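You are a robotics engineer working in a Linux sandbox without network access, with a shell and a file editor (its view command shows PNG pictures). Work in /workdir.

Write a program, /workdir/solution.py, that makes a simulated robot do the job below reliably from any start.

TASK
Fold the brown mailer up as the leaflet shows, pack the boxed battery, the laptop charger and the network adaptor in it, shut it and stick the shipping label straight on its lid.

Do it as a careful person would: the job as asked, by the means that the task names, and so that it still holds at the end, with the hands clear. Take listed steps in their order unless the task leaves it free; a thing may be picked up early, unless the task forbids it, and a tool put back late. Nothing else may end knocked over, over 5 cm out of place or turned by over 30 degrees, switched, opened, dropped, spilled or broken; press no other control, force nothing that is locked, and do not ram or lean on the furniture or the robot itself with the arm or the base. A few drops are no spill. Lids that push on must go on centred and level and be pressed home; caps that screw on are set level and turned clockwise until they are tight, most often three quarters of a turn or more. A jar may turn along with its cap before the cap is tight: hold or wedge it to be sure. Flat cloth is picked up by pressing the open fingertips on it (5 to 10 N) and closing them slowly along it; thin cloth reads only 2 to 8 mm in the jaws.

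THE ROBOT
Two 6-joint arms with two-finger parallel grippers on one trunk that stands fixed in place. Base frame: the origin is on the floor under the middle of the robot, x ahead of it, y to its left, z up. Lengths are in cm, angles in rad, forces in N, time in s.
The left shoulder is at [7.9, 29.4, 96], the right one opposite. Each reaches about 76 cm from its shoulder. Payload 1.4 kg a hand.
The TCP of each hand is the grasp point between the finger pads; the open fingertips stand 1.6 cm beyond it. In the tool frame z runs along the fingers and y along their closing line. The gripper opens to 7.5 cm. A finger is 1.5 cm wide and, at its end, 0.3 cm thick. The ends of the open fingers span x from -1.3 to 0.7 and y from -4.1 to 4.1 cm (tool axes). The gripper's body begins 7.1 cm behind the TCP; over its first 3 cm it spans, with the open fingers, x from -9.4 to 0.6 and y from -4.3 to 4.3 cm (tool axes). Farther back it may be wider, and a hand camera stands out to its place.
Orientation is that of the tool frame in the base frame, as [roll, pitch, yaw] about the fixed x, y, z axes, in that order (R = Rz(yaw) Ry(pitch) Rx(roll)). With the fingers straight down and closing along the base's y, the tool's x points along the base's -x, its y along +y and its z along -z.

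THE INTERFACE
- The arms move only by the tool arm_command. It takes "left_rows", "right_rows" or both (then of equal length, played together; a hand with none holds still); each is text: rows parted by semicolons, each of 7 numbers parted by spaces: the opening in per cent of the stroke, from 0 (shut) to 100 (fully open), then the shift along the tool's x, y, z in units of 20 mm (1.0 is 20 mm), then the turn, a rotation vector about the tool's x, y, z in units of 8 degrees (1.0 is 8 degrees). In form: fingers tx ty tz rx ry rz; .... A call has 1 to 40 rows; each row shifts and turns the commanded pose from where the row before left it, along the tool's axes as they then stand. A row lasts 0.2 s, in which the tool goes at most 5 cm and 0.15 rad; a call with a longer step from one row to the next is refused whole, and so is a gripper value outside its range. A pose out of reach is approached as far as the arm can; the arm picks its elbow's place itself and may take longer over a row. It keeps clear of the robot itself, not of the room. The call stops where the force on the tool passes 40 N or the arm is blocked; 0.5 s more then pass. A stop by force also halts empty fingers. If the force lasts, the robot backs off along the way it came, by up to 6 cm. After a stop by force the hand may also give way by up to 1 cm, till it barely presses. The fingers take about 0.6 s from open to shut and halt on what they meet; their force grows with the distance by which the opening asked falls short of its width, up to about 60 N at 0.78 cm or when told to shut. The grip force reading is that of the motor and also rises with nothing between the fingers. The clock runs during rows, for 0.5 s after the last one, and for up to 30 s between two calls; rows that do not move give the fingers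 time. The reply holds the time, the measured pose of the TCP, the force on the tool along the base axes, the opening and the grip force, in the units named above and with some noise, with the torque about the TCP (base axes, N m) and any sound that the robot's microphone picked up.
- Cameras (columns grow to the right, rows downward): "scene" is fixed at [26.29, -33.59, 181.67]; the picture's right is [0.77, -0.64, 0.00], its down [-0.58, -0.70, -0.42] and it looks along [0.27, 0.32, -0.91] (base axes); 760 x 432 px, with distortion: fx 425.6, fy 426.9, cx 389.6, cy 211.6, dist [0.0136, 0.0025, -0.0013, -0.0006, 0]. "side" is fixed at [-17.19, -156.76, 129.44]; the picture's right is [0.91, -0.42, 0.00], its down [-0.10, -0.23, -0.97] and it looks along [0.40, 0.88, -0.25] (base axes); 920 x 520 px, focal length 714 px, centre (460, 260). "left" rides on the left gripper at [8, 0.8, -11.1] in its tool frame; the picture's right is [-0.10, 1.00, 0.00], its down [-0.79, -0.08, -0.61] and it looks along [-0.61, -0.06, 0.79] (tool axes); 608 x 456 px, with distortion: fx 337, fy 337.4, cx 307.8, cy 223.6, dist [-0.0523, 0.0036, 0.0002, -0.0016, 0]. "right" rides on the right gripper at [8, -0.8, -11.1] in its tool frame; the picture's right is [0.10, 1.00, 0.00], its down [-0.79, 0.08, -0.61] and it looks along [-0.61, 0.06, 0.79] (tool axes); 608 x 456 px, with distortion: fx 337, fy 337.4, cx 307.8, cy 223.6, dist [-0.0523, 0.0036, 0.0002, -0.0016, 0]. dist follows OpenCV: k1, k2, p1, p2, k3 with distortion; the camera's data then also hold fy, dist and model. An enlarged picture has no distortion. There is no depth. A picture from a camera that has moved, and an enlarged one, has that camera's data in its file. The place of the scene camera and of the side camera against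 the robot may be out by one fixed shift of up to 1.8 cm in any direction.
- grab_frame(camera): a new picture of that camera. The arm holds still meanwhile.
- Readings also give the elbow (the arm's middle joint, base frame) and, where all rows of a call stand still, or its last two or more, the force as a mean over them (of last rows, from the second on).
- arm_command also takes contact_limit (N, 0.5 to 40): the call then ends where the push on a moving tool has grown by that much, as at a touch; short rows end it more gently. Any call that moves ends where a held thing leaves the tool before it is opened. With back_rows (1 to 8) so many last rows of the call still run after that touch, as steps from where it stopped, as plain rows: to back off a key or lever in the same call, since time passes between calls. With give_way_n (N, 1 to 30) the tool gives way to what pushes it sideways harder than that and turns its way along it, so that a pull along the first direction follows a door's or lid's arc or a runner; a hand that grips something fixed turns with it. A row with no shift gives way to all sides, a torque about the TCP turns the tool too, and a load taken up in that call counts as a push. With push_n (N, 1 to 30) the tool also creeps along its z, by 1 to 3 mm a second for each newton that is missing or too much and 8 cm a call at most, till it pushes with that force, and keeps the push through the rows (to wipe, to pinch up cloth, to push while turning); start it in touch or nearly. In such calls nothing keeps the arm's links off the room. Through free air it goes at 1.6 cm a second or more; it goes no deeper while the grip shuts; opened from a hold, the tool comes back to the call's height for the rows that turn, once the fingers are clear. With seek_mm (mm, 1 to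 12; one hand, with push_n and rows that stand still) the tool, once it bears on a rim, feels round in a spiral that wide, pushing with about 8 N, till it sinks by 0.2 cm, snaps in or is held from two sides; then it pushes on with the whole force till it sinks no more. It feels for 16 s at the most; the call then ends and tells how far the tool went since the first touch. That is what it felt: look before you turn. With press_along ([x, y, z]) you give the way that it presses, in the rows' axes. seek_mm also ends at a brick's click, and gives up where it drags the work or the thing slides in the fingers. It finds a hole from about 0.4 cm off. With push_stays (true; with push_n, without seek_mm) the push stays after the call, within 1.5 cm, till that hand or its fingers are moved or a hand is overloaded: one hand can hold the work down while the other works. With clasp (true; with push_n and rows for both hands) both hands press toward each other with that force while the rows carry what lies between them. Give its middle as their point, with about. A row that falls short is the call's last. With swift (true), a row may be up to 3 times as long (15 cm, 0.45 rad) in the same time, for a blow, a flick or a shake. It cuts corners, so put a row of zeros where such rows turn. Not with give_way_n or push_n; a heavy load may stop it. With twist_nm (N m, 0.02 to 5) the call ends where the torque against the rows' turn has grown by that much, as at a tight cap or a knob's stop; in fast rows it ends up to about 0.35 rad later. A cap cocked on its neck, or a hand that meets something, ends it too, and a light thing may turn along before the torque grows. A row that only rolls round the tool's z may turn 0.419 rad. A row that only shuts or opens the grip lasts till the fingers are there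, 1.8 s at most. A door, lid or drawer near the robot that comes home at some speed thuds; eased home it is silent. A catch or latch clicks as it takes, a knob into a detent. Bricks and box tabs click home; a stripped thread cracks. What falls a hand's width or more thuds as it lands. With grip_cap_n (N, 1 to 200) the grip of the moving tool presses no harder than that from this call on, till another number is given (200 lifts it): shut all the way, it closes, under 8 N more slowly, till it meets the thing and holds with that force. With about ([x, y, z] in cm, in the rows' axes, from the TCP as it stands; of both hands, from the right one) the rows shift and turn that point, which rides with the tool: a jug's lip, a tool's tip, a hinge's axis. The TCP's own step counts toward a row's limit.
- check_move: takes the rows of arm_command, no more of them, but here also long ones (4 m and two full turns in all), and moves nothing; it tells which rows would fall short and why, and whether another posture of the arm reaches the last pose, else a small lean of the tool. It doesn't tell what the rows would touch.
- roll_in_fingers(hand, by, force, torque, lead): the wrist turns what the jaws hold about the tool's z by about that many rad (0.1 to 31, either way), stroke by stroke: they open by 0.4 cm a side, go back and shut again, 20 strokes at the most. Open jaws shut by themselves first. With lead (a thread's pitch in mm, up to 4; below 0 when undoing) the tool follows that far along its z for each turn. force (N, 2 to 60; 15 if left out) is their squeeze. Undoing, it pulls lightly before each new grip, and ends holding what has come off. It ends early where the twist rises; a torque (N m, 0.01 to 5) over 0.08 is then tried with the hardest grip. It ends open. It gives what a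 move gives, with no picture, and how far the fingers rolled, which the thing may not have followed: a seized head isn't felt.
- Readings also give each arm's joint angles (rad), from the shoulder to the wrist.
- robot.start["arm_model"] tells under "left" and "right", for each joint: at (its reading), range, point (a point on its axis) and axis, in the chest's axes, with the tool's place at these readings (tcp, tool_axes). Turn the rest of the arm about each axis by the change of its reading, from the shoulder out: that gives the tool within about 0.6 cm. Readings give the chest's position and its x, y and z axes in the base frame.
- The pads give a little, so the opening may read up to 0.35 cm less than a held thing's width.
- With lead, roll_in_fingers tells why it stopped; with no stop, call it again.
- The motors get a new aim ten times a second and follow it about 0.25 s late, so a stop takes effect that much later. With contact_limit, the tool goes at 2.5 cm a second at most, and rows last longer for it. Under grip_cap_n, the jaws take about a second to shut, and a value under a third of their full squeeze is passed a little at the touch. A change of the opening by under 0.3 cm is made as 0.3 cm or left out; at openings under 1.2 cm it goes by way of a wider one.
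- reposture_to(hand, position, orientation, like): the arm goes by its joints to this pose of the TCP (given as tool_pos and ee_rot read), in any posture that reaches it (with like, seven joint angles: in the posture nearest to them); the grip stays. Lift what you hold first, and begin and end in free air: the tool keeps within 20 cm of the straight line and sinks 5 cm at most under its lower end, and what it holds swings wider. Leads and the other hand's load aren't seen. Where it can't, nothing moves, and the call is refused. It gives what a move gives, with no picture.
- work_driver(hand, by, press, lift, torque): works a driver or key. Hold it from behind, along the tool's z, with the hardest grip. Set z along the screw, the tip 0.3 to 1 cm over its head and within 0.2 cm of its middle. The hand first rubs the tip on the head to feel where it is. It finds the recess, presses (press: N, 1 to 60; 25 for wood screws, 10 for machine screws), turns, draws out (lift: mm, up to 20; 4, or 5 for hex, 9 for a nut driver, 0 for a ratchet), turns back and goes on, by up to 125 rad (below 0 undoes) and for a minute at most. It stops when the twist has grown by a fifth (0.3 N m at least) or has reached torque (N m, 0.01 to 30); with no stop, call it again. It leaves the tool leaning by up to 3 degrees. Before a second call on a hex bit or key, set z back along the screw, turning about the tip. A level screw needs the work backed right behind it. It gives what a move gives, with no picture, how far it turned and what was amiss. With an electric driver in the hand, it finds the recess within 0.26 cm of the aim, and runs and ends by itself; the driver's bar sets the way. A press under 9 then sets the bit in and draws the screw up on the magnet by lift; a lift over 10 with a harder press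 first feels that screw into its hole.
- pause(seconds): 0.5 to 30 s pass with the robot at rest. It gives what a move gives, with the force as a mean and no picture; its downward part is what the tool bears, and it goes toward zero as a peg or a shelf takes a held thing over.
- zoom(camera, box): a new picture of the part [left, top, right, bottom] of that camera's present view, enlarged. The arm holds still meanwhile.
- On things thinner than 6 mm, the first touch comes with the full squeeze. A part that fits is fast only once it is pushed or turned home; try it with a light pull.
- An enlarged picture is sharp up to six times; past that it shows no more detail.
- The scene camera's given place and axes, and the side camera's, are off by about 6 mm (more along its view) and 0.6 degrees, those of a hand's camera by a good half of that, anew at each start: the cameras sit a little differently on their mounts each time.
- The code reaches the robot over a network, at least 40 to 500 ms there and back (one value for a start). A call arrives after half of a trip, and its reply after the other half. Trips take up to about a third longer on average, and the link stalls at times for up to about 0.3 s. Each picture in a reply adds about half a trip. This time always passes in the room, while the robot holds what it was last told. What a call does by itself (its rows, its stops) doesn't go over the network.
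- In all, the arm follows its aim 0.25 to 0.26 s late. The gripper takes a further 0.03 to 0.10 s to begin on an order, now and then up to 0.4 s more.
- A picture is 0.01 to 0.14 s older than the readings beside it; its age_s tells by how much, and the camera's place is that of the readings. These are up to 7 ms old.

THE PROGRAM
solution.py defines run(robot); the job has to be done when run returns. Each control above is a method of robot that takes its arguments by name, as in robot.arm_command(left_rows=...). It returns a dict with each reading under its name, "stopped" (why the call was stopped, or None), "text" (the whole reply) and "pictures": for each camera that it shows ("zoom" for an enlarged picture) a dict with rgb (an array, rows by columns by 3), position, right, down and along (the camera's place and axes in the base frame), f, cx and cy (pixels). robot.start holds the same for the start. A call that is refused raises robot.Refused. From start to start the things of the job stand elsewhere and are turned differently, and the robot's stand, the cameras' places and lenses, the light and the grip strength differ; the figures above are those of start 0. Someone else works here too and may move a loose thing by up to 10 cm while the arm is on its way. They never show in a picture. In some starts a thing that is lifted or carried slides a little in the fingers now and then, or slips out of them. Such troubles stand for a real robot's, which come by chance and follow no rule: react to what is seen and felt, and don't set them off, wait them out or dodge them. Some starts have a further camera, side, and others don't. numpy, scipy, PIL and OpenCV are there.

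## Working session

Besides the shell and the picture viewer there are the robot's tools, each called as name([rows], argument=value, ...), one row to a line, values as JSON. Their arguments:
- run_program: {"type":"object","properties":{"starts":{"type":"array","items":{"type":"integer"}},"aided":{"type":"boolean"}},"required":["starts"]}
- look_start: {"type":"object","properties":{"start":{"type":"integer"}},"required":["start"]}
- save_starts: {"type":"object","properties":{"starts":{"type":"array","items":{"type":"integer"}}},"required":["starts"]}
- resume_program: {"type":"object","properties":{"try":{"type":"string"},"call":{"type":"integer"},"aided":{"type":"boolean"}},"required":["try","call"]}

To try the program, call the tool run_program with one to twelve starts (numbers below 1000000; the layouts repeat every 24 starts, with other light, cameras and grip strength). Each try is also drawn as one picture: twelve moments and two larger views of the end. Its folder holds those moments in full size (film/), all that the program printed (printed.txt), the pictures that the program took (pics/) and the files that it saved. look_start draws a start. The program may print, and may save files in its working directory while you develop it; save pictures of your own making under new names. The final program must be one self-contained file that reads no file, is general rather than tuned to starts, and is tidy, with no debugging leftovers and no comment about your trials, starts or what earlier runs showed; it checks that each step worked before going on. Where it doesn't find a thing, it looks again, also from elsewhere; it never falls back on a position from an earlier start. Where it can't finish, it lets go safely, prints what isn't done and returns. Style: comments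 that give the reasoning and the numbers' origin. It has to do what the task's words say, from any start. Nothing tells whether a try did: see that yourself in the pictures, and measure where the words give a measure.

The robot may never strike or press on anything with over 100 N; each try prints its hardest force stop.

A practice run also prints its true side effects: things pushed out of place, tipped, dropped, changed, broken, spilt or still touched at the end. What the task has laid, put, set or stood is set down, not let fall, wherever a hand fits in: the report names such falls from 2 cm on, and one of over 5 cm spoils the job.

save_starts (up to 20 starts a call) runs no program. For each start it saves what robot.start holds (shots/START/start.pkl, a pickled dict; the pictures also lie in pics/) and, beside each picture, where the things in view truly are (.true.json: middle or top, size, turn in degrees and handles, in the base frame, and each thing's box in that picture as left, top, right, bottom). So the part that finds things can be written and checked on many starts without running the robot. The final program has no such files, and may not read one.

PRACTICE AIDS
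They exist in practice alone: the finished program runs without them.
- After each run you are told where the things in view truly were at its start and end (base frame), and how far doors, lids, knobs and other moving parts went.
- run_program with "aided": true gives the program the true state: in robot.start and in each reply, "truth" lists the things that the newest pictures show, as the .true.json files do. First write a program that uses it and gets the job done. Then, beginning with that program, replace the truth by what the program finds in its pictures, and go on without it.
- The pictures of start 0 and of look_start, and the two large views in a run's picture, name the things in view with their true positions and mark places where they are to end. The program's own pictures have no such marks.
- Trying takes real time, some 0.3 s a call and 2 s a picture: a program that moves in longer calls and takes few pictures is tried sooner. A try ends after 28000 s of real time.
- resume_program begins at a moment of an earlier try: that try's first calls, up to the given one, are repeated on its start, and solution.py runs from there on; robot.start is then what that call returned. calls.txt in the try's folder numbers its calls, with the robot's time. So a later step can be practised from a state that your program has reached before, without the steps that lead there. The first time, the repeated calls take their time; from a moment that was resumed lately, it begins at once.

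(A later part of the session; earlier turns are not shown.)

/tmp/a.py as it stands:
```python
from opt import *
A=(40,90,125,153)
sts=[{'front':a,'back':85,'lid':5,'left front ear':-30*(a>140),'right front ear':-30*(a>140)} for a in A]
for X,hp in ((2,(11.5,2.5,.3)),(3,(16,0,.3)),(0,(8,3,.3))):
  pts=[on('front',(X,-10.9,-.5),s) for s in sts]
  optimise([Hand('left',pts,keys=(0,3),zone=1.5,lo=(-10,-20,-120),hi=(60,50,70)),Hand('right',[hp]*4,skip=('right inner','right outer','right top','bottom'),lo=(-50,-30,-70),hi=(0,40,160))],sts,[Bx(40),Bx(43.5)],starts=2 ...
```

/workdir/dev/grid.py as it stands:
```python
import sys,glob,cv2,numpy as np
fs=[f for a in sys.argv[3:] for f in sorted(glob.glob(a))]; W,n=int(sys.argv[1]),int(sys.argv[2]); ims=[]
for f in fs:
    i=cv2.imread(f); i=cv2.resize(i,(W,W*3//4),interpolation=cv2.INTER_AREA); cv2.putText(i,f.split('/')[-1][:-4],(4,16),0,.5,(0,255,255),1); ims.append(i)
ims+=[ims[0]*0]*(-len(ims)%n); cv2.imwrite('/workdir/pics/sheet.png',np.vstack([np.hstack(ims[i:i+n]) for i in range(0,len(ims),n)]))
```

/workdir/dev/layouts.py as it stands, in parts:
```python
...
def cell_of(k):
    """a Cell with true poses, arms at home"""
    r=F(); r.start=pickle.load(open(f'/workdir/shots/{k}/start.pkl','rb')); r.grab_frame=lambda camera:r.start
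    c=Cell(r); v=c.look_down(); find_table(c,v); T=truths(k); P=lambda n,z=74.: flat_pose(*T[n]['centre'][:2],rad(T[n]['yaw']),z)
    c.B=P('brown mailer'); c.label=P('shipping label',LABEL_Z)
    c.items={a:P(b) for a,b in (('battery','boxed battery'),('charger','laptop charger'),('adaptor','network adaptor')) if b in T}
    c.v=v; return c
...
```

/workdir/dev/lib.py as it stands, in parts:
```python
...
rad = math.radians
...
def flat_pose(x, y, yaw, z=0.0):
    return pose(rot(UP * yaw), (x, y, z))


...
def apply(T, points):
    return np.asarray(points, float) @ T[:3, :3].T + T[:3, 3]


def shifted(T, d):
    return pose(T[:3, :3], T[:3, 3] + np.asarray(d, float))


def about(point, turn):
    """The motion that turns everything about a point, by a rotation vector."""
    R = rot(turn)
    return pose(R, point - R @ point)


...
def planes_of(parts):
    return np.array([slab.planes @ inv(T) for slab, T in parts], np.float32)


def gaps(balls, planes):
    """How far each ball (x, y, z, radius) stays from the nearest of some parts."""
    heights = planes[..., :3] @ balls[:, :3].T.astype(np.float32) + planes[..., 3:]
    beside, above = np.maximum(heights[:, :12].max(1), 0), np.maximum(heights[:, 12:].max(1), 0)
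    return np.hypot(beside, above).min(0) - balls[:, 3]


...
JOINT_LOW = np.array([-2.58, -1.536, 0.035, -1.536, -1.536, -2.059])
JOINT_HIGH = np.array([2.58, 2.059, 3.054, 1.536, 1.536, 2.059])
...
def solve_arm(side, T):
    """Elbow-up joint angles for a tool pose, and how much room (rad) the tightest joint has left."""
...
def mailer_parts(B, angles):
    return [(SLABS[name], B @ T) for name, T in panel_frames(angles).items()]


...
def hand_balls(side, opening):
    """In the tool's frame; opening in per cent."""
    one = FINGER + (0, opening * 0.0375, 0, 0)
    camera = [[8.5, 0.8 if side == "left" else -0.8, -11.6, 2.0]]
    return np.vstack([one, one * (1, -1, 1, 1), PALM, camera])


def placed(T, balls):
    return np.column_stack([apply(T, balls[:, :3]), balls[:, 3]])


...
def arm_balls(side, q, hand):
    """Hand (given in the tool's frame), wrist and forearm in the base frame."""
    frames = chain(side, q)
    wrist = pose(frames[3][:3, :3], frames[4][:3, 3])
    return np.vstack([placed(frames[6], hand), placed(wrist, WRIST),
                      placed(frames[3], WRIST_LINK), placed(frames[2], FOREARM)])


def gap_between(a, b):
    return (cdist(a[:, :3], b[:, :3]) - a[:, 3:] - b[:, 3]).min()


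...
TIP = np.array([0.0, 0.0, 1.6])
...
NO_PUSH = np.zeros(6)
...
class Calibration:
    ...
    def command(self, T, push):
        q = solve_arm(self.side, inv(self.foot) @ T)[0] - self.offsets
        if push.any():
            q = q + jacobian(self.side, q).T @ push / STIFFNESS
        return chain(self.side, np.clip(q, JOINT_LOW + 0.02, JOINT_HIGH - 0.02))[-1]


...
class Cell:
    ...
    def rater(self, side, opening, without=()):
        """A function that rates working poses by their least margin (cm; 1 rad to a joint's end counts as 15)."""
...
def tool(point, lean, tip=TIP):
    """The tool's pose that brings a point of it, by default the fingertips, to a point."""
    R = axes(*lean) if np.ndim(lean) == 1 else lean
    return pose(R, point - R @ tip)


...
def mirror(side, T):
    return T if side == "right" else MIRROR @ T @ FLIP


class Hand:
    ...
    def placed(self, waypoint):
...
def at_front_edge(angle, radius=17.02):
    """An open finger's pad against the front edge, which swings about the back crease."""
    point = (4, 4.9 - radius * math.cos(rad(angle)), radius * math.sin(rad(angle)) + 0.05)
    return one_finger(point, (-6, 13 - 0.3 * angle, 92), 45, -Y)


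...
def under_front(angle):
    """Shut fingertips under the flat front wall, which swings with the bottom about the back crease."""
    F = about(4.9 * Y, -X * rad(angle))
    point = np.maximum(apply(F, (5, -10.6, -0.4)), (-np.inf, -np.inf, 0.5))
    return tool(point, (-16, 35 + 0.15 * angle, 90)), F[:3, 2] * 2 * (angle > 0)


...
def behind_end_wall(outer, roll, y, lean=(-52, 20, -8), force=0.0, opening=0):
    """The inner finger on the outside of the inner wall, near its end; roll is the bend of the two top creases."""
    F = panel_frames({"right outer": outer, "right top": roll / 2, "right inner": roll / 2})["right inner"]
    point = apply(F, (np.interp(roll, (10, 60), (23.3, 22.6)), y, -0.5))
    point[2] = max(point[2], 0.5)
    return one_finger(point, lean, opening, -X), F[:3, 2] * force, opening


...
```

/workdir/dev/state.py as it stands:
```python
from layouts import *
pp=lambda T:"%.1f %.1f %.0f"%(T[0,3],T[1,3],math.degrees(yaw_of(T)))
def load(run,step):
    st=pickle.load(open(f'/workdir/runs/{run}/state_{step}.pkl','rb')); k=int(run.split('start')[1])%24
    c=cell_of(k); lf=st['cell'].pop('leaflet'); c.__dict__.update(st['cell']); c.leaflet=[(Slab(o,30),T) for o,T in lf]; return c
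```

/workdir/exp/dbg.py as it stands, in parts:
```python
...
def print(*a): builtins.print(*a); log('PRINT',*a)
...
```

```bash
cd /workdir; cat src/20_mailer.py src/30_motion.py; cat /tmp/t.py; cat exp/dbg.py exp/a.py exp/trk.py
```

```text
# ---------------------------------------------------------------------------
# The mailer. Its own frame lies on the table under the middle of its bottom
# panel: X along its length, Y from the front wall to the lid, Z up. Outlines
# are those of the flat die-cut blank, measured in enlarged pictures.
# ---------------------------------------------------------------------------
TABLE_Z = 74.0
BOARD = 0.3


def mirrored(points):
    return [(-x, y) for x, y in points[::-1]]


def both_halves(points):
    return points + mirrored(points)


def die_line():
    """name -> (parent, point on the crease, its axis, outline); a positive turn folds a panel up."""
    panels = {
        "bottom": (None, (0, 0), (0, 0), both_halves([(10.32, -4.9), (10.32, 4.9)])),
        "front": ("bottom", (0, -4.9), (-1, 0), both_halves([(9.98, -12.12), (9.98, -4.9)])),
        "back": ("bottom", (0, 4.9), (1, 0), both_halves([(9.98, 4.9), (9.98, 12.2)])),
        "lid": ("back", (0, 12.2), (1, 0), both_halves([(9.22, 12.2), (9.22, 21.68)])),
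        "flap": ("lid", (0, 21.68), (1, 0), both_halves(
            [(8.68, 21.68), (8.68, 26.15), (8.52, 26.98), (8.05, 27.67), (7.33, 28.14), (6.5, 28.3)])),
    }
    ear = [(9.98, 5.23), (13.94, 5.23), (14.35, 5.64), (14.35, 10.36), (11.87, 11.83), (9.98, 11.98)]
    ends = {
        "front ear": ("front", 9.98, [(x, -y) for x, y in ear[::-1]]),
        "back ear": ("back", 9.98, ear),
        "outer": ("bottom", 10.32, [(10.32, -4.9), (10.8, -5.02), (17.62, -5.02), (17.62, 5.02),
                                    (10.8, 5.02), (10.32, 4.9)]),
        "top": ("outer", 17.62, [(17.62, -4.62), (18.31, -4.62), (18.31, 4.62), (17.62, 4.62)]),
        "inner": ("top", 18.31, [(18.31, -4.62), (25.22, -4.32), (25.22, 4.32), (18.31, 4.62)]),
        "wing": ("lid", 9.22, [(9.22, 12.46), (10.24, 12.56), (11.28, 12.93), (12.34, 13.47), (13.4, 14.27),
                               (14.42, 15.23), (15.48, 16.48), (15.48, 18.77), (9.22, 21.0)]),
    }
    for name, (parent, x, outline) in ends.items():
        for side, s in (("left", -1), ("right", 1)):
            up = parent if parent in panels else side + " " + parent
            panels[side + " " + name] = (up, (s * x, 0), (0, -s), outline if s > 0 else mirrored(outline))
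    return panels


PANELS = die_line()
CREASES = [name for name in PANELS if name != "bottom"]
SLABS = {name: Slab(panel[3], BOARD) for name, panel in PANELS.items()}


def panel_frames(angles):
    """Where each panel's flat coordinates lie in the mailer's frame, for crease angles in degrees."""
    frames = {"bottom": pose(p=(0, 0, BOARD / 2))}
    for name in CREASES:
        parent, point, axis, _ = PANELS[name]
        frames[name] = frames[parent] @ about(np.array([*point, 0.0]), np.array([*axis, 0.0]) * rad(angles.get(name, 0)))
    return frames


def mailer_parts(B, angles):
    return [(SLABS[name], B @ T) for name, T in panel_frames(angles).items()]


# ---------------------------------------------------------------------------
# The other things; each has its frame under its middle
# ---------------------------------------------------------------------------
ITEM_SIZES = {"battery": (16.4, 5.6, 1.7), "charger": (9.2, 4.4, 2.3), "adaptor": (6.6, 2.6, 1.6)}
ITEM_SLABS = {name: block(*size) for name, size in ITEM_SIZES.items()}
# The label's frame lies in its middle; it juts out from the feeder toward -Y, as far as the peel edge.
LABEL = block(7.6, 7.6, 0.04)
FEEDER = block(12.0, 11.8, 7.5)
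LABEL_Z = TABLE_Z + 7.5


def item_parts(name, T):
    return [(ITEM_SLABS[name], T @ pose(p=UP * ITEM_SIZES[name][2] / 2))]


def feeder_parts(L):
    return [(FEEDER, L @ pose(p=(0, 4.5, -3.75))), (LABEL, L)]


# ---------------------------------------------------------------------------
# Moving the arms. Their joints are springs, so a push is made by commanding
# each joint past its place by the torque wanted over its stiffness.
# ---------------------------------------------------------------------------
STIFFNESS = np.array([80.0, 80.0, 80.0, 10.0, 10.0, 10.0])  # N m/rad, from the tool's give against the table
TIP = np.array([0.0, 0.0, 1.6])
STROKE = 0.075  # cm of opening for one per cent
NO_PUSH = np.zeros(6)
LEVERS = np.array([45.0, 45.0, 35.0, 22.0, 18.0, 12.0])  # about how many cm the hand goes for a radian of each joint


def jacobian(side, q):
    """Metres that the fingertips move, and hundredths of a radian that they turn, for a radian of each joint."""
    frames = chain(side, q)
    tip = apply(frames[-1], TIP)
    axes = np.array([F[:3, :3] @ axis for F, axis in zip(frames, JOINT_AXES)])
    return np.hstack([np.cross(axes, [tip - F[:3, 3] for F in frames[:6]]), axes]).T / 100


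def wrench(T, force, point):
    """A force at a point of the tool, as a force at the fingertips and a moment (N cm)."""
    return np.concatenate([force, np.cross(T[:3, :3] @ (point - TIP), force)])


class Calibration:
    """How an arm truly stands: zero errors of its joints, a small tilt and shift of its foot,
    and the seat of its camera. The spreads follow the errors that the robot's description names."""
    SPREAD = np.array([rad(2)] * 6 + [rad(0.7)] * 2 + [0.7] * 3 + [rad(0.25)] * 3 + [0.2] * 3)

    def __init__(self, side, x=np.zeros(17)):
        self.side, self.x, self.offsets = side, x, x[:6]
        self.foot = shifted(about(SHOULDER[side], [x[6], x[7], 0]), x[8:11])
        self.seat = pose(rot(x[11:14]), x[14:17])

    def true_pose(self, reading):
        return self.foot @ chain(self.side, solve_arm(self.side, reading)[0] + self.offsets)[-1]

    def camera_pose(self, reading, given):
        return self.true_pose(reading) @ inv(reading) @ given @ self.seat

    def command(self, T, push):
        q = solve_arm(self.side, inv(self.foot) @ T)[0] - self.offsets
        if push.any():
            q = q + jacobian(self.side, q).T @ push / STIFFNESS
        return chain(self.side, np.clip(q, JOINT_LOW + 0.02, JOINT_HIGH - 0.02))[-1]


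class Halted(Trouble):
    """The robot ended a move early."""


class Arms:
    """A waypoint is a true tool pose, or a tuple of that, a push (N; None for none) and perhaps an opening (%)."""

    def __init__(self, robot):
        self.robot, self.reply, self.clicked = robot, robot.start, False
        self.astray = set()  # arms whose commanded pose is no longer known exactly
        self.cal = {s: Calibration(s) for s in SIDES}
        self.cmd = {s: self.reading(s) for s in SIDES}
        self.aim = dict(self.cmd)
        self.push = {s: NO_PUSH for s in SIDES}
        self.opening = {s: min(self.width(s) / STROKE, 100) for s in SIDES}

    def reading(self, side):
        R = Rotation.from_euler("xyz", self.reply[side + "_ee_rot"]).as_matrix()
        return pose(R, self.reply[side + "_tool_pos"])

    def at(self, side):
        return self.cal[side].true_pose(self.reading(side))

    def lag(self, side, tip=TIP):
        """From where a point of the tool is to where it should be."""
        return apply(self.aim[side], tip) - apply(self.at(side), tip)

    def width(self, side):
        return self.reply[side + "_gripper_width"]

    def calibrate(self, side, cal):
        self.cal[side] = cal
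        self.aim[side] = cal.true_pose(self.cmd[side])

    def note(self, reply):
        self.reply = reply
        self.clicked |= bool(re.search("heard.*click", reply["text"]))

    def wait(self, seconds):
        self.note(self.robot.pause(seconds=seconds))

    def anchor(self, side):
        """Rows are steps from the last command, which is unknown after a stop; this names an absolute pose again."""
        T = self.cmd[side] = self.reading(side)
        self.astray.discard(side)
        try:
            self.note(self.robot.reposture_to(hand=side, position=T[:3, 3].tolist(),
                                              orientation=Rotation.from_matrix(T[:3, :3]).as_euler("xyz").tolist()))
        except self.robot.Refused:
            pass

    def relax(self, side):
        self.anchor(side)
        self.aim[side], self.push[side] = self.cal[side].true_pose(self.cmd[side]), NO_PUSH

    def steps(self, side, waypoints, speed, opening=None):
        """Waypoints cut up into (pose, push, opening) for each row of 0.2 s."""
        out, A, F = [], self.aim[side], self.push[side]
        g = self.opening[side] if opening is None else opening
        for waypoint in waypoints:
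            B, G, h = (*waypoint, g)[:3] if isinstance(waypoint, tuple) else (waypoint, None, g)
            G = NO_PUSH if G is None else np.concatenate([G, np.zeros(6 - len(G))])
            n = math.ceil(max(np.linalg.norm(B[:3, 3] - A[:3, 3]) / (speed * 0.2), np.linalg.norm((G - F)[:3]) / 2.5,
                              np.linalg.norm(rotvec(A[:3, :3].T @ B[:3, :3])) / min(0.13, 0.03 + speed * 0.01),
                              abs(h - g) / 12, 1) - 1e-6)
            out += [(blend(A, B, t), F + (G - F) * t, g + (h - g) * t) for t in np.arange(1, n + 1) / n]
            A, F, g = B, G, h
        return out

    def send(self, todo, options):
        """One call with as many of the steps as fit; gives the number of the step that each row belongs to."""
        rows, owners = {s: [] for s in todo[0]}, []
        for side in self.astray.intersection(rows):
            self.anchor(side)
        for k, step in enumerate(todo):
            goals = {s: self.cal[s].command(T, push) for s, (T, push, _) in step.items()}
            # The interface takes 40 rows of up to 5 cm and 0.15 rad.
            n = math.ceil(max(max(np.linalg.norm(D[:3, 3]) / 4.5, np.linalg.norm(rotvec(D[:3, :3])) / 0.14, 1)
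                              for D in (inv(self.cmd[s]) @ goal for s, goal in goals.items())))
            if owners and len(owners) + n > 40:
                break
            for s, goal in goals.items():
                for left in range(n, 0, -1):
                    D = inv(self.cmd[s]) @ blend(self.cmd[s], goal, 1 / left)
                    row = [np.clip(step[s][2], 0, 100), *(D[:3, 3] / 2.0), *(rotvec(D[:3, :3]) / rad(8))]
                    rows[s].append(" ".join("%.5f" % v for v in row))
                    self.cmd[s] = self.cmd[s] @ D
                self.cmd[s] = goal
                self.aim[s], self.push[s], self.opening[s] = step[s]
            owners += [k] * n
        self.note(self.robot.arm_command(**{s + "_rows": ";".join(r) for s, r in rows.items()}, **options))
        return owners

    def play(self, plans, carrying=False, **options):
        todo = [{s: plan[min(k, len(plan) - 1)] for s, plan in plans.items()}
                for k in range(max(map(len, plans.values())))]
        while todo:
            owners = self.send(todo, options)
            # The robot trims rows that come near its own body. A little of that does no harm to the soft arm's work.
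            trimmed = [float(cm) for cm in re.findall(r"short by ([\d.]+) cm", self.reply["text"])]
            self.astray.update(plans if trimmed else ())
            stopped = self.reply["stopped"] or ("a row fell short" if max(trimmed, default=0) > 1.5 else None)
            if not stopped:
                todo = todo[owners[-1] + 1:]
            elif "left the tool" in stopped and not carrying:
                # The robot takes a panel that springs off a finger for a lost load. Both arms then stand
                # where they stopped, so the idle one has to take up its push again.
                row = re.search(r"row (\d+)", stopped)
                done = owners[min(int(row.group(1)), len(owners)) - 1 if row else -1]
                idle = {s: (self.aim[s], self.push[s], self.opening[s]) for s in SIDES}
                todo = [{**idle, **step} for step in todo[done:]]
                self.cmd = {s: self.reading(s) for s in SIDES}
            else:
                for s in SIDES:
                    self.relax(s)
                raise Halted(stopped)

    def move(self, side, waypoints, speed=15, opening=None, **options):
        self.play({side: self.steps(side, waypoints, speed, opening)}, **options)

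    def move_both(self, waypoints_of, speed=15, opening=None):
        self.play({s: self.steps(s, waypoints_of(s), speed, opening) for s in SIDES})

    def set_opening(self, side, opening, rows=3, **options):
        self.move(side, [(self.aim[side], self.push[side])] * rows, opening=opening, **options)

    def settle(self, side, **options):
        """Take out the arm's sag and the lag from its friction; gives the push that does it."""
        for _ in range(2):
            lag = self.lag(side)
            if np.linalg.norm(lag) > 0.15:
                self.move(side, [(self.aim[side], self.push[side][:3] + lag * (2, 2, 3.5))] * 2, **options)
        return self.push[side][:3]

    def balls(self, side):
        """Where the arm is now."""
        return arm_balls(side, solve_arm(side, self.at(side))[0], hand_balls(side, self.width(side) / STROKE))
from state import *
Bs=[flat_pose(x,y,rad(w),74) for x,y,w in ((42,0,-90),(45,0,-96),(39,0,-82),(45,-5,-96),(41,7,-92))]
def parts(B,a): return mailer_parts(B@about(np.array([0,4.9,0]),-X*rad(a)),{'back':a})
def ab(side,B,T,g): return arm_balls(side,solve_arm(side,B@mirror(side,T))[0],hand_balls(side,g))
work=[[ab('right',B,at_front_edge(a),45) for a in (0,21,45)]+[ab('right',B,shifted(at_front_edge(21),(0,4.5,4)),45)]+[ab('right',B,under_front(a)[0],0) for a in (30,56)] for B in Bs[:3]]
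def ev(lean,pt):
    T=tool(pt,lean); room=min(15*solve_arm('left',B@mirror('left',T))[1] for B in Bs); B=Bs[0]
    balls=ab('left',B,T,0); hi=balls[balls[:,2]>77]
    arm=np.min([[gap_between(ab('left',B,T,0),w) for w in ws] for B,ws in zip(Bs,work)],0)
    return lean,pt,round(float(room),1),[round(float(gaps(hi,planes_of(parts(B,a))).min()),1) for a in (30,45,56)],arm.round(1)
print(ev((-35,10,10),(4,8,.3))); print(ev((-25,8,100),(4,8.7,.3)))
res=[ev(l,p) for l in itertools.product((-55,-45,-35),(-20,-10,0,10),(-10,20,45,70,90,120,160)) for p in ((4,8.7,.3),(7.5,8.7,.3))]
for r in sorted(res,key=lambda r:-min(r[2],r[3][2]*2.5,r[4].min()-3))[:10]: print(r)
import pickle,base64,builtins,time,traceback,zlib
np.set_printoptions(precision=1,suppress=True,linewidth=220)
def log(*a):
    with open('log.txt','a') as f: builtins.print(*a,file=f)
def print(*a): builtins.print(*a); log('PRINT',*a)
RESUME={}
TR={}; TRN={}
NAMES={'battery':'boxed battery','charger':'laptop charger','adaptor':'network adaptor','label':'shipping label'}
LONG={n:{'front':'front wall','back':'back wall','flap':'tuck flap'}.get(n,n.replace('outer','outer wall').replace('inner','inner wall').replace(' top',' wall top').replace('wing','lid wing')) for n in CREASES}
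class Counting:
    def __init__(s,robot): s._r=robot; s.n=0; s.start=robot.start; s.Refused=robot.Refused; s.pics=0; s.note(robot.start)
    def note(s,r):
        for t in r.get('truth',()):
            n=t['name'].replace('brown mailer ',''); TR[n]=t; TRN[n]=s.n
    def __getattr__(s,name):
        f=getattr(s._r,name)
        def g(**k):
            r=f(**k); s.n+=1; s.note(r); s.pics+=name in('zoom','grab_frame'); s.last=r
            m=re.search('heard[^\n]*',r['text'])
            if m: log('   ',s.n,m.group(0)[:40])
            if r.get('stopped') and 'left the tool' not in r['stopped']: log('   STOP',s.n,r['stopped'][:110])
            m=re.search('[^\n]*short[^\n]*',r['text'])
            if m: log('   SHORT',s.n,m.group(0)[:160])
            return r
        return g
DEV={'G':np.eye(4)}
def true_pose_of(n,z=74.):
    t=TR[NAMES.get(n,n)]; return DEV['G']@flat_pose(*t['centre'][:2],rad(t['yaw']),z)
def true_box(): return true_pose_of('brown mailer')
def true_angles():
    A={n:TR[LONG[n]]['now'] for n in CREASES if LONG[n] in TR}; Bt=inv(DEV['G'])@true_box()
    for w,sg in (('front',-1),('back',1)):
        best=TRN.get(LONG[w],-1)
        for sd,k in (('left',-1),('right',1)):
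            n='%s %s ear'%(sd,w)
            if TRN.get(n,-1)>best and TRN[n]==TRN['brown mailer']:
                best=TRN[n]; a=np.array(TR[n]['axis'])@Bt[:3,:3]*(-k)*sg; A[w]=math.degrees(math.atan2(a[2],a[1]*sg))
        if w=='back' and TRN.get('lid',-1)>best and TRN['lid']==TRN['brown mailer']:
            p=apply(inv(Bt),TR['lid']['pivot']); A[w]=math.degrees(math.atan2(p[2]-.15,p[1]-4.9))
    return A
def perr(T,U,m=360):
    d=inv(U)@T; return '%.1f %.1f %.1f'%(d[0,3],d[1,3],(math.degrees(yaw_of(d))+m/2)%m-m/2)
def pp(T): return '%.1f %.1f %.0f'%(T[0,3],T[1,3],math.degrees(yaw_of(T)))
def short(n): return ''.join(w[0] for w in n.split())+('l' if n=='flap' else '')
def angs(A): return ' '.join('%s%.0f'%(short(n),v) for n,v in A.items() if abs(v)>2)
def felt(arms,side):
    q=solve_arm(side,arms.reading(side))[0]; tq=(solve_arm(side,arms.cmd[side])[0]-q)*STIFFNESS; w=1/np.array([.3,.3,.3,.07,.07,.07])
    return np.linalg.lstsq(jacobian(side,q)[:3].T*w[:,None],tq*w,rcond=None)[0]
def say(hand,tag='',tip=TIP):
    c,side=hand.cell,hand.side; a=c.arms; Rb=c.B[:3,:3]*((1,1,1) if side=='right' else (-1,1,1)); A=true_angles() if TR else {}
    if TR and DEV.get('peek',0): c.robot.grab_frame(camera='scene'); A=true_angles()
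    log('   ',tag,side[0],apply(hand.at,tip),'lag',hand.lag(tip),'F',(felt(a,side)@Rb).round(),'w%.2f'%a.width(side),*(['|',perr(true_box(),c.B),TR['brown mailer']['tilt'] or '',angs(A)] if TR and DEV.get('peek',0) else []))
def note(*a): log('  ',*a)
def signature(r): return (round(r['clock'],1),)+tuple(np.round(r['left_tool_pos'],1))
def save_state(c,done):
    d={k:v for k,v in c.__dict__.items() if k not in('robot','arms','overhead','rng')}; a={k:v for k,v in c.arms.__dict__.items() if k not in('robot','reply')}
    a['cal']={s:k.x for s,k in a['cal'].items()}; d['leaflet']=[(s.outline,T) for s,T in c.leaflet]
    o={k:getattr(c.overhead,k) for k in('T','f','c','size')}
    pickle.dump(dict(cell=d,arms=a,over=o,done=done,n=c.robot.n,TR=TR,TRN=TRN,DEV=DEV,pos=c.arms.reply['left_tool_pos']+c.arms.reply['right_tool_pos']),open('state_%s.pkl'%done,'wb'))
def steps_run(robot,steps,dev={}):
    robot=Counting(robot); first=0; names=[n for n,_ in steps]
    pos=np.array(robot.start.get('left_tool_pos',[0]*3)+robot.start.get('right_tool_pos',[0]*3))
    sts=[pickle.loads(zlib.decompress(base64.b64decode(b))) for b in RESUME.values()] if robot.start.get('clock',1)>0.5 else []
    if sts:
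        st=min(sts,key=lambda s:np.abs(pos-s['pos']).sum()); c=Cell.__new__(Cell); c.__dict__.update(st['cell']); c.robot=robot; [c.__dict__.setdefault(k,v) for k,v in dict(needs=[],packed=[],locked=[],pinched="front",pinching=None,holding=None).items()]; c.rng=np.random.default_rng(0)
        c.leaflet=[(Slab(o,30),T) for o,T in c.leaflet]; c.overhead=View.__new__(View); c.overhead.__dict__.update(st['over'])
        a=c.arms=Arms.__new__(Arms); a.__dict__.update(st['arms']); a.astray=set(); a.robot=robot; a.reply=robot.start; a.cal={s:Calibration(s,x) for s,x in a.cal.items()}
        robot.n=st['n']; TR.update(st['TR']); TRN.update(st['TRN']); DEV.update(st['DEV']); first=names.index(st['done'])+1
    else: c=Cell(robot)
    DEV['t0']=time.process_time(); DEV.update(dev)
    for n,f in steps[first:]:
        try: f(c)
        except Exception as e:
            log('FAIL',n,repr(e) if isinstance(e,Trouble) else traceback.format_exc()[-700:]); break
        c.arms.wait(.5); save_state(c,n)
        log('==',n,'n%d t%.0f p%d cpu%.0f'%(robot.n,c.arms.reply['clock'],robot.pics,time.process_time()-DEV['t0']),pp(c.B),'')
    return c
def d_cal_old(c):
    look_round(c); e=calibrate(c); log('  cal max',round(max(np.median(x) for x in e),2),len(e))
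    if TR:
        DEV['G']=c.B@inv(true_box()); log('  gauge',perr(c.B,inv(DEV['G'])@c.B))
    v=c.look_down(); find_table(c,v); L=find_label(c.look_down(square_round(c.label,14)),c.label[:2,3],5); c.label=c.label if L is None else L
    for n in ITEM_SIZES: locate(c,n)
    if TR: log('  edge %.1f'%c.table[0],*['%s %s;'%(n[0],perr(T,true_pose_of(n),180)) for n,T in c.items.items()],perr(c.label,true_pose_of('label')))
def d_ready(c):
    get_ready(c)
    if TR:
        DEV['G']=c.B@inv(true_box())
        log('  edge %.1f'%c.table[0],*['%s %s;'%(n[0],perr(T,true_pose_of(n),180)) for n,T in c.items.items()],perr(c.label,true_pose_of('label')))
def d_pack(c):
    pack_all(c)
    if TR: log('  packed',*map(item_in_box,ITEM_SIZES))
def d_label(c):
    try: stick_label(c)
    finally:
        t=TR.get('shipping label')
        if t: log('  label',apply(inv(true_box())@DEV['G'],t['centre']),'%.1f'%(t['yaw']-TR['brown mailer']['yaw']),t['tilt'],np.array(t['foot_top_z'])-74)
def run(robot):
    steps_run(robot,[('ready',d_ready),('walls',fold_walls),('ears',fold_in_ears),('ends',fold_ends),('pack',d_pack),('close',close_up),('label',d_label)],dict(peek=0))
def dump(v):
    p=dict(v.pic); p['rgb']=cv2.imencode('.jpg',p['rgb'],[cv2.IMWRITE_JPEG_QUALITY,97,cv2.IMWRITE_JPEG_SAMPLING_FACTOR,cv2.IMWRITE_JPEG_SAMPLING_FACTOR_444])[1]
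    return dict(cam='scene' if not hasattr(v,'reading') else 'hand',pic=p,T=v.T,clear=np.packbits(v.clear>0))
_vi=View.__init__
def _init(s,p): _vi(s,p); s.pic=p
View.__init__=_init
def save(c,tag,**k): pickle.dump(k,open('%s_%04d.pkl'%(tag,c.robot.n),'wb'))
def audit(c,views,B,A,creases,held,B0):
    Bt,At=(true_box(),true_angles()) if TR else (B,A); age={n:c.robot.n-TRN.get(LONG[n],0) for n in CREASES}
    save(c,'ins',views=[dump(v) for v in views],B0=B0,A0=dict(c.angles),creases=list(creases),B=Bt,A=At,age=age,pinching=c.pinching,held=held,packed=list(c.packed))
    ok=lambda n:n in At and (age[n]<14 or n in('front','back'))
    e=inv(Bt)@B; m=inv(B0)@B
    log('  see',c.robot.n,*(['moved',perr(B,B0)] if np.linalg.norm(m[:2,3])>1.2 or abs(yaw_of(m))>.06 else []),*(['ERR',perr(B,Bt)] if np.linalg.norm(e[:2,3])>.65 or abs(yaw_of(e))>.03 else []),*(['tilt',TR['brown mailer']['tilt']] if TR and TR['brown mailer']['tilt']>1 else []),
        ' '.join('%s%.0f'%(short(n),A[n])+('/%.0f'%At[n] if ok(n) and abs(At[n]-A[n])>5 else '') for n in CREASES if n in creases or ok(n) and abs(At[n]-A[n])>16))
def item_true(name):
    t=TR[NAMES[name]]; return DEV['G']@flat_pose(*t['centre'][:2],rad(t['yaw']),t['centre'][2]-ITEM_SIZES[name][2]/2)
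def item_in_box(name):
    t=TR[NAMES[name]]; return '%s %s y%.0f t%.0f'%(name[0],apply(inv(true_box())@DEV['G'],t['centre']),(t['yaw']-TR['brown mailer']['yaw']+90)%180-90,t['tilt'])
def audit_item(c,tag,views,name,N,E):
    T=item_true(name) if TR else E
    if TR and tag=='load': T=c.B@inv(true_box())@T
    save(c,tag,views=[dump(v) for v in views],name=name,N=N,T=T,B=c.B,A=dict(c.angles))
    log('  ',tag,name,len(views),'est',perr(E,N),'true',perr(T,N,180))
def audit_label(c,views,L,G,x,ag):
    t=TR.get('shipping label'); save(c,'label',views=[dump(v) for v in views],L=L,G=G,t=t,gauge=DEV['G'],B=c.B,A=dict(c.angles),Bt=true_box() if TR else c.B)
    log('  held',x*(1,1,1,57.3,57.3,57.3),[int(a[0]) for a in ag],*([apply(inv(L)@c.B@inv(true_box())@DEV['G'],t['centre']),'yaw %.1f'%(t['yaw']-TR['brown mailer']['yaw']-math.degrees(yaw_of(inv(c.B)@L))),t['tilt']] if t else []))
```

```bash
cd /workdir; cat > /tmp/t.py <<'EOF'
from state import *
Bs=[flat_pose(x,y,rad(w),74) for x,y,w in ((42,0,-90),(45,0,-96),(39,0,-82),(45,-5,-96),(41,7,-92))]
def parts(B,a): return mailer_parts(B@about(np.array([0,4.9,0]),-X*rad(a)),{'back':a})
def ab(side,B,T,g): return arm_balls(side,solve_arm(side,B@mirror(side,T))[0],hand_balls(side,g))
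work=[[ab('right',B,at_front_edge(a),45) for a in (0,21,45)]+[ab('right',B,shifted(at_front_edge(21),(0,4.5,4)),45)]+[ab('right',B,under_front(a)[0],0) for a in (30,56)] for B in Bs[:3]]
def ev(lean,pt):
    T=tool(pt,lean); room=min(15*solve_arm('left',B@mirror('left',T))[1] for B in Bs); B=Bs[0]
    balls=ab('left',B,T,0); far=balls[np.linalg.norm(balls[:,:3]-apply(B@mirror('left',T),TIP),axis=1)>6]
    arm=np.min([[gap_between(ab('left',B,T,0),w) for w in ws] for B,ws in zip(Bs,work)],0)
    return lean,pt,round(float(room),1),[round(float(gaps(far,planes_of(parts(B,a))).min()),1) for a in (0,45,56)],arm.round(1)
print(ev((-35,10,10),(4,8,.3))); print(ev((-25,8,100),(4,8.7,.3)))
res=[ev(l,p) for l in itertools.product((-47,-42,-37,-30),(-10,0,10),(70,80,90,100,110)) for p in ((4,8.7,.3),(5.5,8.7,.3))]
for r in sorted(res,key=lambda r:-min(r[2],min(r[3])*2.5,r[4].min()-3))[:12]: print(r)
EOF
dev/py /tmp/t.py; cat dev/brief.sh; for s in 14 18; do echo "--- $s"; grep -v "^    [a-z0-9]* [lr] \[" runs/135_start$s/log.txt | tail -32 | cut -c1-150; done
```

```text
((-35, 10, 10), (4, 8, 0.3), 5.8, [3.4, -1.4, -0.8], array([ 9.2,  7.4,  6.2,  6.1, 14.6, 13.2]))
((-25, 8, 100), (4, 8.7, 0.3), 8.3, [4.3, 3.7, 2.4], array([ 7.1,  2.7,  0.2,  0. , 11.7,  7.5]))
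((-47, 0, 80), (5.5, 8.7, 0.3), 4.5, [2.3, 2.1, 2.0], array([12.3,  8.8,  7.7,  7.7, 16.4, 14.2]))
((-47, 0, 90), (5.5, 8.7, 0.3), 7.1, [3.3, 3.3, 2.9], array([12.3,  8.7,  7.5,  7.5, 16.5, 13.4]))
((-47, 0, 100), (5.5, 8.7, 0.3), 7.6, [3.2, 3.3, 2.6], array([12. ,  8.6,  7.5,  7.4, 16. , 12.9]))
((-47, 0, 110), (5.5, 8.7, 0.3), 5.0, [3.1, 3.1, 2.4], array([10.9,  8.6,  7.6,  7.4, 15.2, 12.7]))
((-47, 0, 80), (4, 8.7, 0.3), 3.7, [2.1, 2.1, 2.0], array([11.4,  7.7,  6.5,  6.5, 15.5, 13.1]))
((-47, 0, 90), (4, 8.7, 0.3), 6.2, [3.3, 3.3, 2.9], array([11.4,  7.6,  6.4,  6.3, 15.5, 12.3]))
((-42, 0, 90), (5.5, 8.7, 0.3), 5.0, [3.7, 3.7, 3.1], array([11.7,  7.8,  6.3,  6.3, 15.7, 12.6]))
((-47, 10, 90), (5.5, 8.7, 0.3), 11.5, [2.3, 2.1, 1.3], array([ 9.9,  7.8,  7.4,  7.2, 15.3, 12. ]))
((-47, 0, 100), (4, 8.7, 0.3), 8.3, [3.2, 3.3, 2.6], array([11.3,  7.5,  6.3,  6.2, 15.4, 11.7]))
((-47, 0, 110), (4, 8.7, 0.3), 5.7, [3.1, 3.1, 2.4], array([10.5,  7.4,  6.4,  6.2, 14.7, 11.5]))
((-42, 0, 100), (5.5, 8.7, 0.3), 7.6, [3.6, 3.6, 2.9], array([11.7,  7.8,  6.3,  6.2, 15.7, 12. ]))
((-42, 0, 110), (5.5, 8.7, 0.3), 5.4, [3.5, 3.5, 2.7], array([10.6,  7.6,  6.3,  6.2, 14.8, 11.9]))
#!/bin/bash
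cd /workdir; n=$(ls runs | tail -1 | cut -d_ -f1)
for d in runs/${1:-$n}_start${2:-*}; do echo "#### $d"; grep -E 'slip|again|FAIL|STOP|PRINT|ERR|moved|tilt|packed|^  label|lift|^== (close|label)|Error|File' $d/log.txt | cut -c1-${W:-150}; done
--- 14
   slide 3 3 5.3
  see 160 tilt 4 
  see 188 f43 b21
  see 206 b28 l-4
  see 222 b84 l5 fl-2 lbe-8/-13 rbe-18/-13
   SHORT 223 left hand out of reach, approached as far as the arm can: row 23 (row 23: the arm would meet the robot's body; short by 1.4 cm and 0.0 ra
  see 238 f81
== walls n241 t514 p53 cpu27 41.1 -0.4 -93 
   aside battery 51.2 39.8 109
   pick battery 1 est 0.1 0.0 -0.2 true -0.0 0.3 -0.3
    grip battery l [41.3  8.4  0.8] lag [ 0.  -0.5 -0.1] F [ 0.  0. -0.] w5.58
  see 276 lfe90
  see 289 f83
  see 307 lbe89/84
   place 41.5 -0.5 -92 -> 39.0 2.5 -89 2.9
  see 320 b85 l1
  see 327 
  see 340 f82
  see 358 rbe90
  see 371 b84 l1
  see 389 rfe85
== ears n390 t864 p81 cpu41 40.2 2.5 -90 
   STOP 394 stopped in row 2 (right hand): the force on the tool passed its limit at 40 N (the readings are from after the
   again raise the right wall stopped in row 2 (right hand): the force on the tool passed its limit at 40 N (the readings are from after the stop); th
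  see 412 moved -0.6 -1.2 0.0 b80 ro0
   again raise the right wall the front is not between the fingers
  see 427 f88/66 b79 ro0
   again raise the right wall the front is not between the fingers
  see 442 f88/66 b78 ro-0
   again raise the right wall the front is not between the fingers
  see 457 f87/66 b78 ro-0
FAIL ends Trouble('could not raise the right wall')
--- 18
   slip
   SHORT 171 right hand out of reach, approached as far as the arm can: row 9 (row 9: the arm would meet the other arm; short by 1.5 cm and 0.0 rad)
   again raise the front wall the right hand did not get where it was sent
  see 188 tilt 3 f6 b-1
  see 222 f44 b21
  see 240 b24 l2
  see 256 b83 l6 fl-2 lbe-13 rbe-9
  see 271 f83
== walls n274 t552 p64 cpu28 39.9 -4.1 -93 
   aside battery 40.0 39.5 180
   pick battery 1 est 0.3 0.2 -0.0 true 0.9 0.4 0.1
    grip battery l [44.  -1.9  0.7] lag [-0.  -0.2  0. ] F [ 0. -0.  1.] w5.57
  see 322 lfe85/91
  see 335 f83
  see 353 lbe91/86
   place 40.1 -4.3 -93 -> 40.5 0.0 -89 3.0
  see 366 b83 l2
  see 373 
  see 386 f83
  see 404 rbe95
  see 417 b85 l1
  see 435 rfe85
== ears n436 t904 p99 cpu43 41.3 -0.7 -92 
   again raise the right wall the right hand did not get where it was sent
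  see 454 b84 ro-0
   again raise the right wall the right hand did not get where it was sent
  see 476 b83 ro-1
   again raise the right wall the right hand did not get where it was sent
  see 498 b83 ro-1
   again raise the right wall the right hand did not get where it was sent
  see 520 b82 ro-1
FAIL ends Trouble('could not raise the right wall')
```

```bash
cd /workdir; ls runs/135_start14 runs/135_start14/film | head -70; sed -n '390,398p' runs/135_start14/calls.txt | cut -c1-260; echo; sed -n '437,446p' runs/135_start18/calls.txt | cut -c1-260; tail -8 runs/135_start14/log.txt | head -3; grep -n "" runs/135_start14/log.txt | sed -n '60,90p' | cut -c1-220
```

```text
runs/135_start14:
calls.txt
film
film.png
ins_0087.pkl
ins_0101.pkl
ins_0146.pkl
ins_0160.pkl
ins_0188.pkl
ins_0206.pkl
ins_0222.pkl
ins_0238.pkl
ins_0276.pkl
ins_0289.pkl
ins_0307.pkl
ins_0320.pkl
ins_0327.pkl
ins_0340.pkl
ins_0358.pkl
ins_0371.pkl
ins_0389.pkl
ins_0412.pkl
ins_0427.pkl
ins_0442.pkl
ins_0457.pkl
log.txt
pick_0109.pkl
pick_0249.pkl
pics
printed.txt
solution.py
state_ears.pkl
state_ready.pkl
state_walls.pkl

runs/135_start14/film:
00_0s.png
01_20s.png
02_67s.png
03_123s.png
04_166s.png
05_231s.png
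06_328s.png
07_457s.png
08_601s.png
09_752s.png
10_888s.png
11_1011s.png
390 863.5 s pause
391 867.0 s arm_command
392 868.0 s arm_command
393 870.6 s arm_command
394 871.6 s arm_command
395 872.4 s reposture_to
396 873.2 s reposture_to
397 874.0 s arm_command
398 875.3 s arm_command

437 907.9 s arm_command
438 908.7 s reposture_to
439 910.5 s arm_command
440 911.8 s arm_command
441 914.0 s arm_command
442 919.4 s arm_command
443 920.2 s arm_command
444 922.1 s arm_command
445 925.0 s arm_command
446 925.0 s zoom
  see 412 moved -0.6 -1.2 0.0 b80 ro0
   again raise the right wall the front is not between the fingers
  see 427 f88/66 b79 ro0
60:  see 340 f82
61:    apex r [8.2 2.8 2.4] lag [-0.1 -0.3 -0.1] F [-2.  2. -1.] w0.00
62:  see 358 rbe90
63:  see 371 b84 l1
64:    apex r [ 7.9 -2.9  2.1] lag [0.2 0.5 0.1] F [-1. -1. -0.] w0.00
65:  see 389 rfe85
66:== ears n390 t864 p81 cpu41 40.2 2.5 -90 
67:   STOP 394 stopped in row 2 (right hand): the force on the tool passed its limit at 40 N (the readings are from after the
68:   again raise the right wall stopped in row 2 (right hand): the force on the tool passed its limit at 40 N (the readings are from after the stop); the commanded pose is now the measured one
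69:  see 412 moved -0.6 -1.2 0.0 b80 ro0
70:   again raise the right wall the front is not between the fingers
71:  see 427 f88/66 b79 ro0
72:   again raise the right wall the front is not between the fingers
73:  see 442 f88/66 b78 ro-0
74:   again raise the right wall the front is not between the fingers
75:  see 457 f87/66 b78 ro-0
76:FAIL ends Trouble('could not raise the right wall')
```

```bash
cd /workdir; cat > /tmp/t.py <<'EOF'
from state import *
for run in ('135_start14','135_start18'):
    k=load(run,'ears'); c=cell_of(k)
    print(run,pp(c.B),c.table,{n:pp(T) for n,T in c.items.items()},pp(c.label),[pp(T) for s,T in c.leaflet],c.pinching,c.pinched)
    h=Hand(c,'right'); under=behind_end_wall(0,0,-2)[0]
    for T in (shifted(under,(4,0,3)),shifted(under,X*4),under):
        W=h.placed(T); q,room=solve_arm('right',W); print(W[:3,3],q,room,c.rater('right',0)([W]), c.arms.cal['right'].offsets*57.3)
        cmd=c.arms.cal['right'].command(W,NO_PUSH); print('   cmd',solve_arm('right',cmd))
print(JOINT_LOW,JOINT_HIGH)
EOF
dev/py /tmp/t.py; ls runs/135_start14/pics | tail -12; python3 dev/grid.py 700 2 runs/135_start14/film/10_888s.png runs/135_start18/film/10_*.png runs/135_start18/film/11_*.png runs/135_start14/film/11_*.png
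```

```text
486_zoom.json
486_zoom.png
489_left.json
489_left.png
493_right.json
493_right.png
502_zoom.json
502_zoom.png
505_left.json
505_left.png
509_right.json
509_right.pngTraceback (most recent call last):
  File "/tmp/t.py", line 3, in <module>
    k=load(run,'ears'); c=cell_of(k)
                          ~~~~~~~^^^
  File "/workdir/dev/layouts.py", line 10, in cell_of
    r=F(); r.start=pickle.load(open(f'/workdir/shots/{k}/start.pkl','rb')); r.grab_frame=lambda camera:r.start
                               ~~~~^^^^^^^^^^^^^^^^^^^^^^^^^^^^^^^^^^^^^^
FileNotFoundError: [Errno 2] No such file or directory: '/workdir/shots/<lib.Cell object at 0x7f2ef2ccd400>/start.pkl'
```

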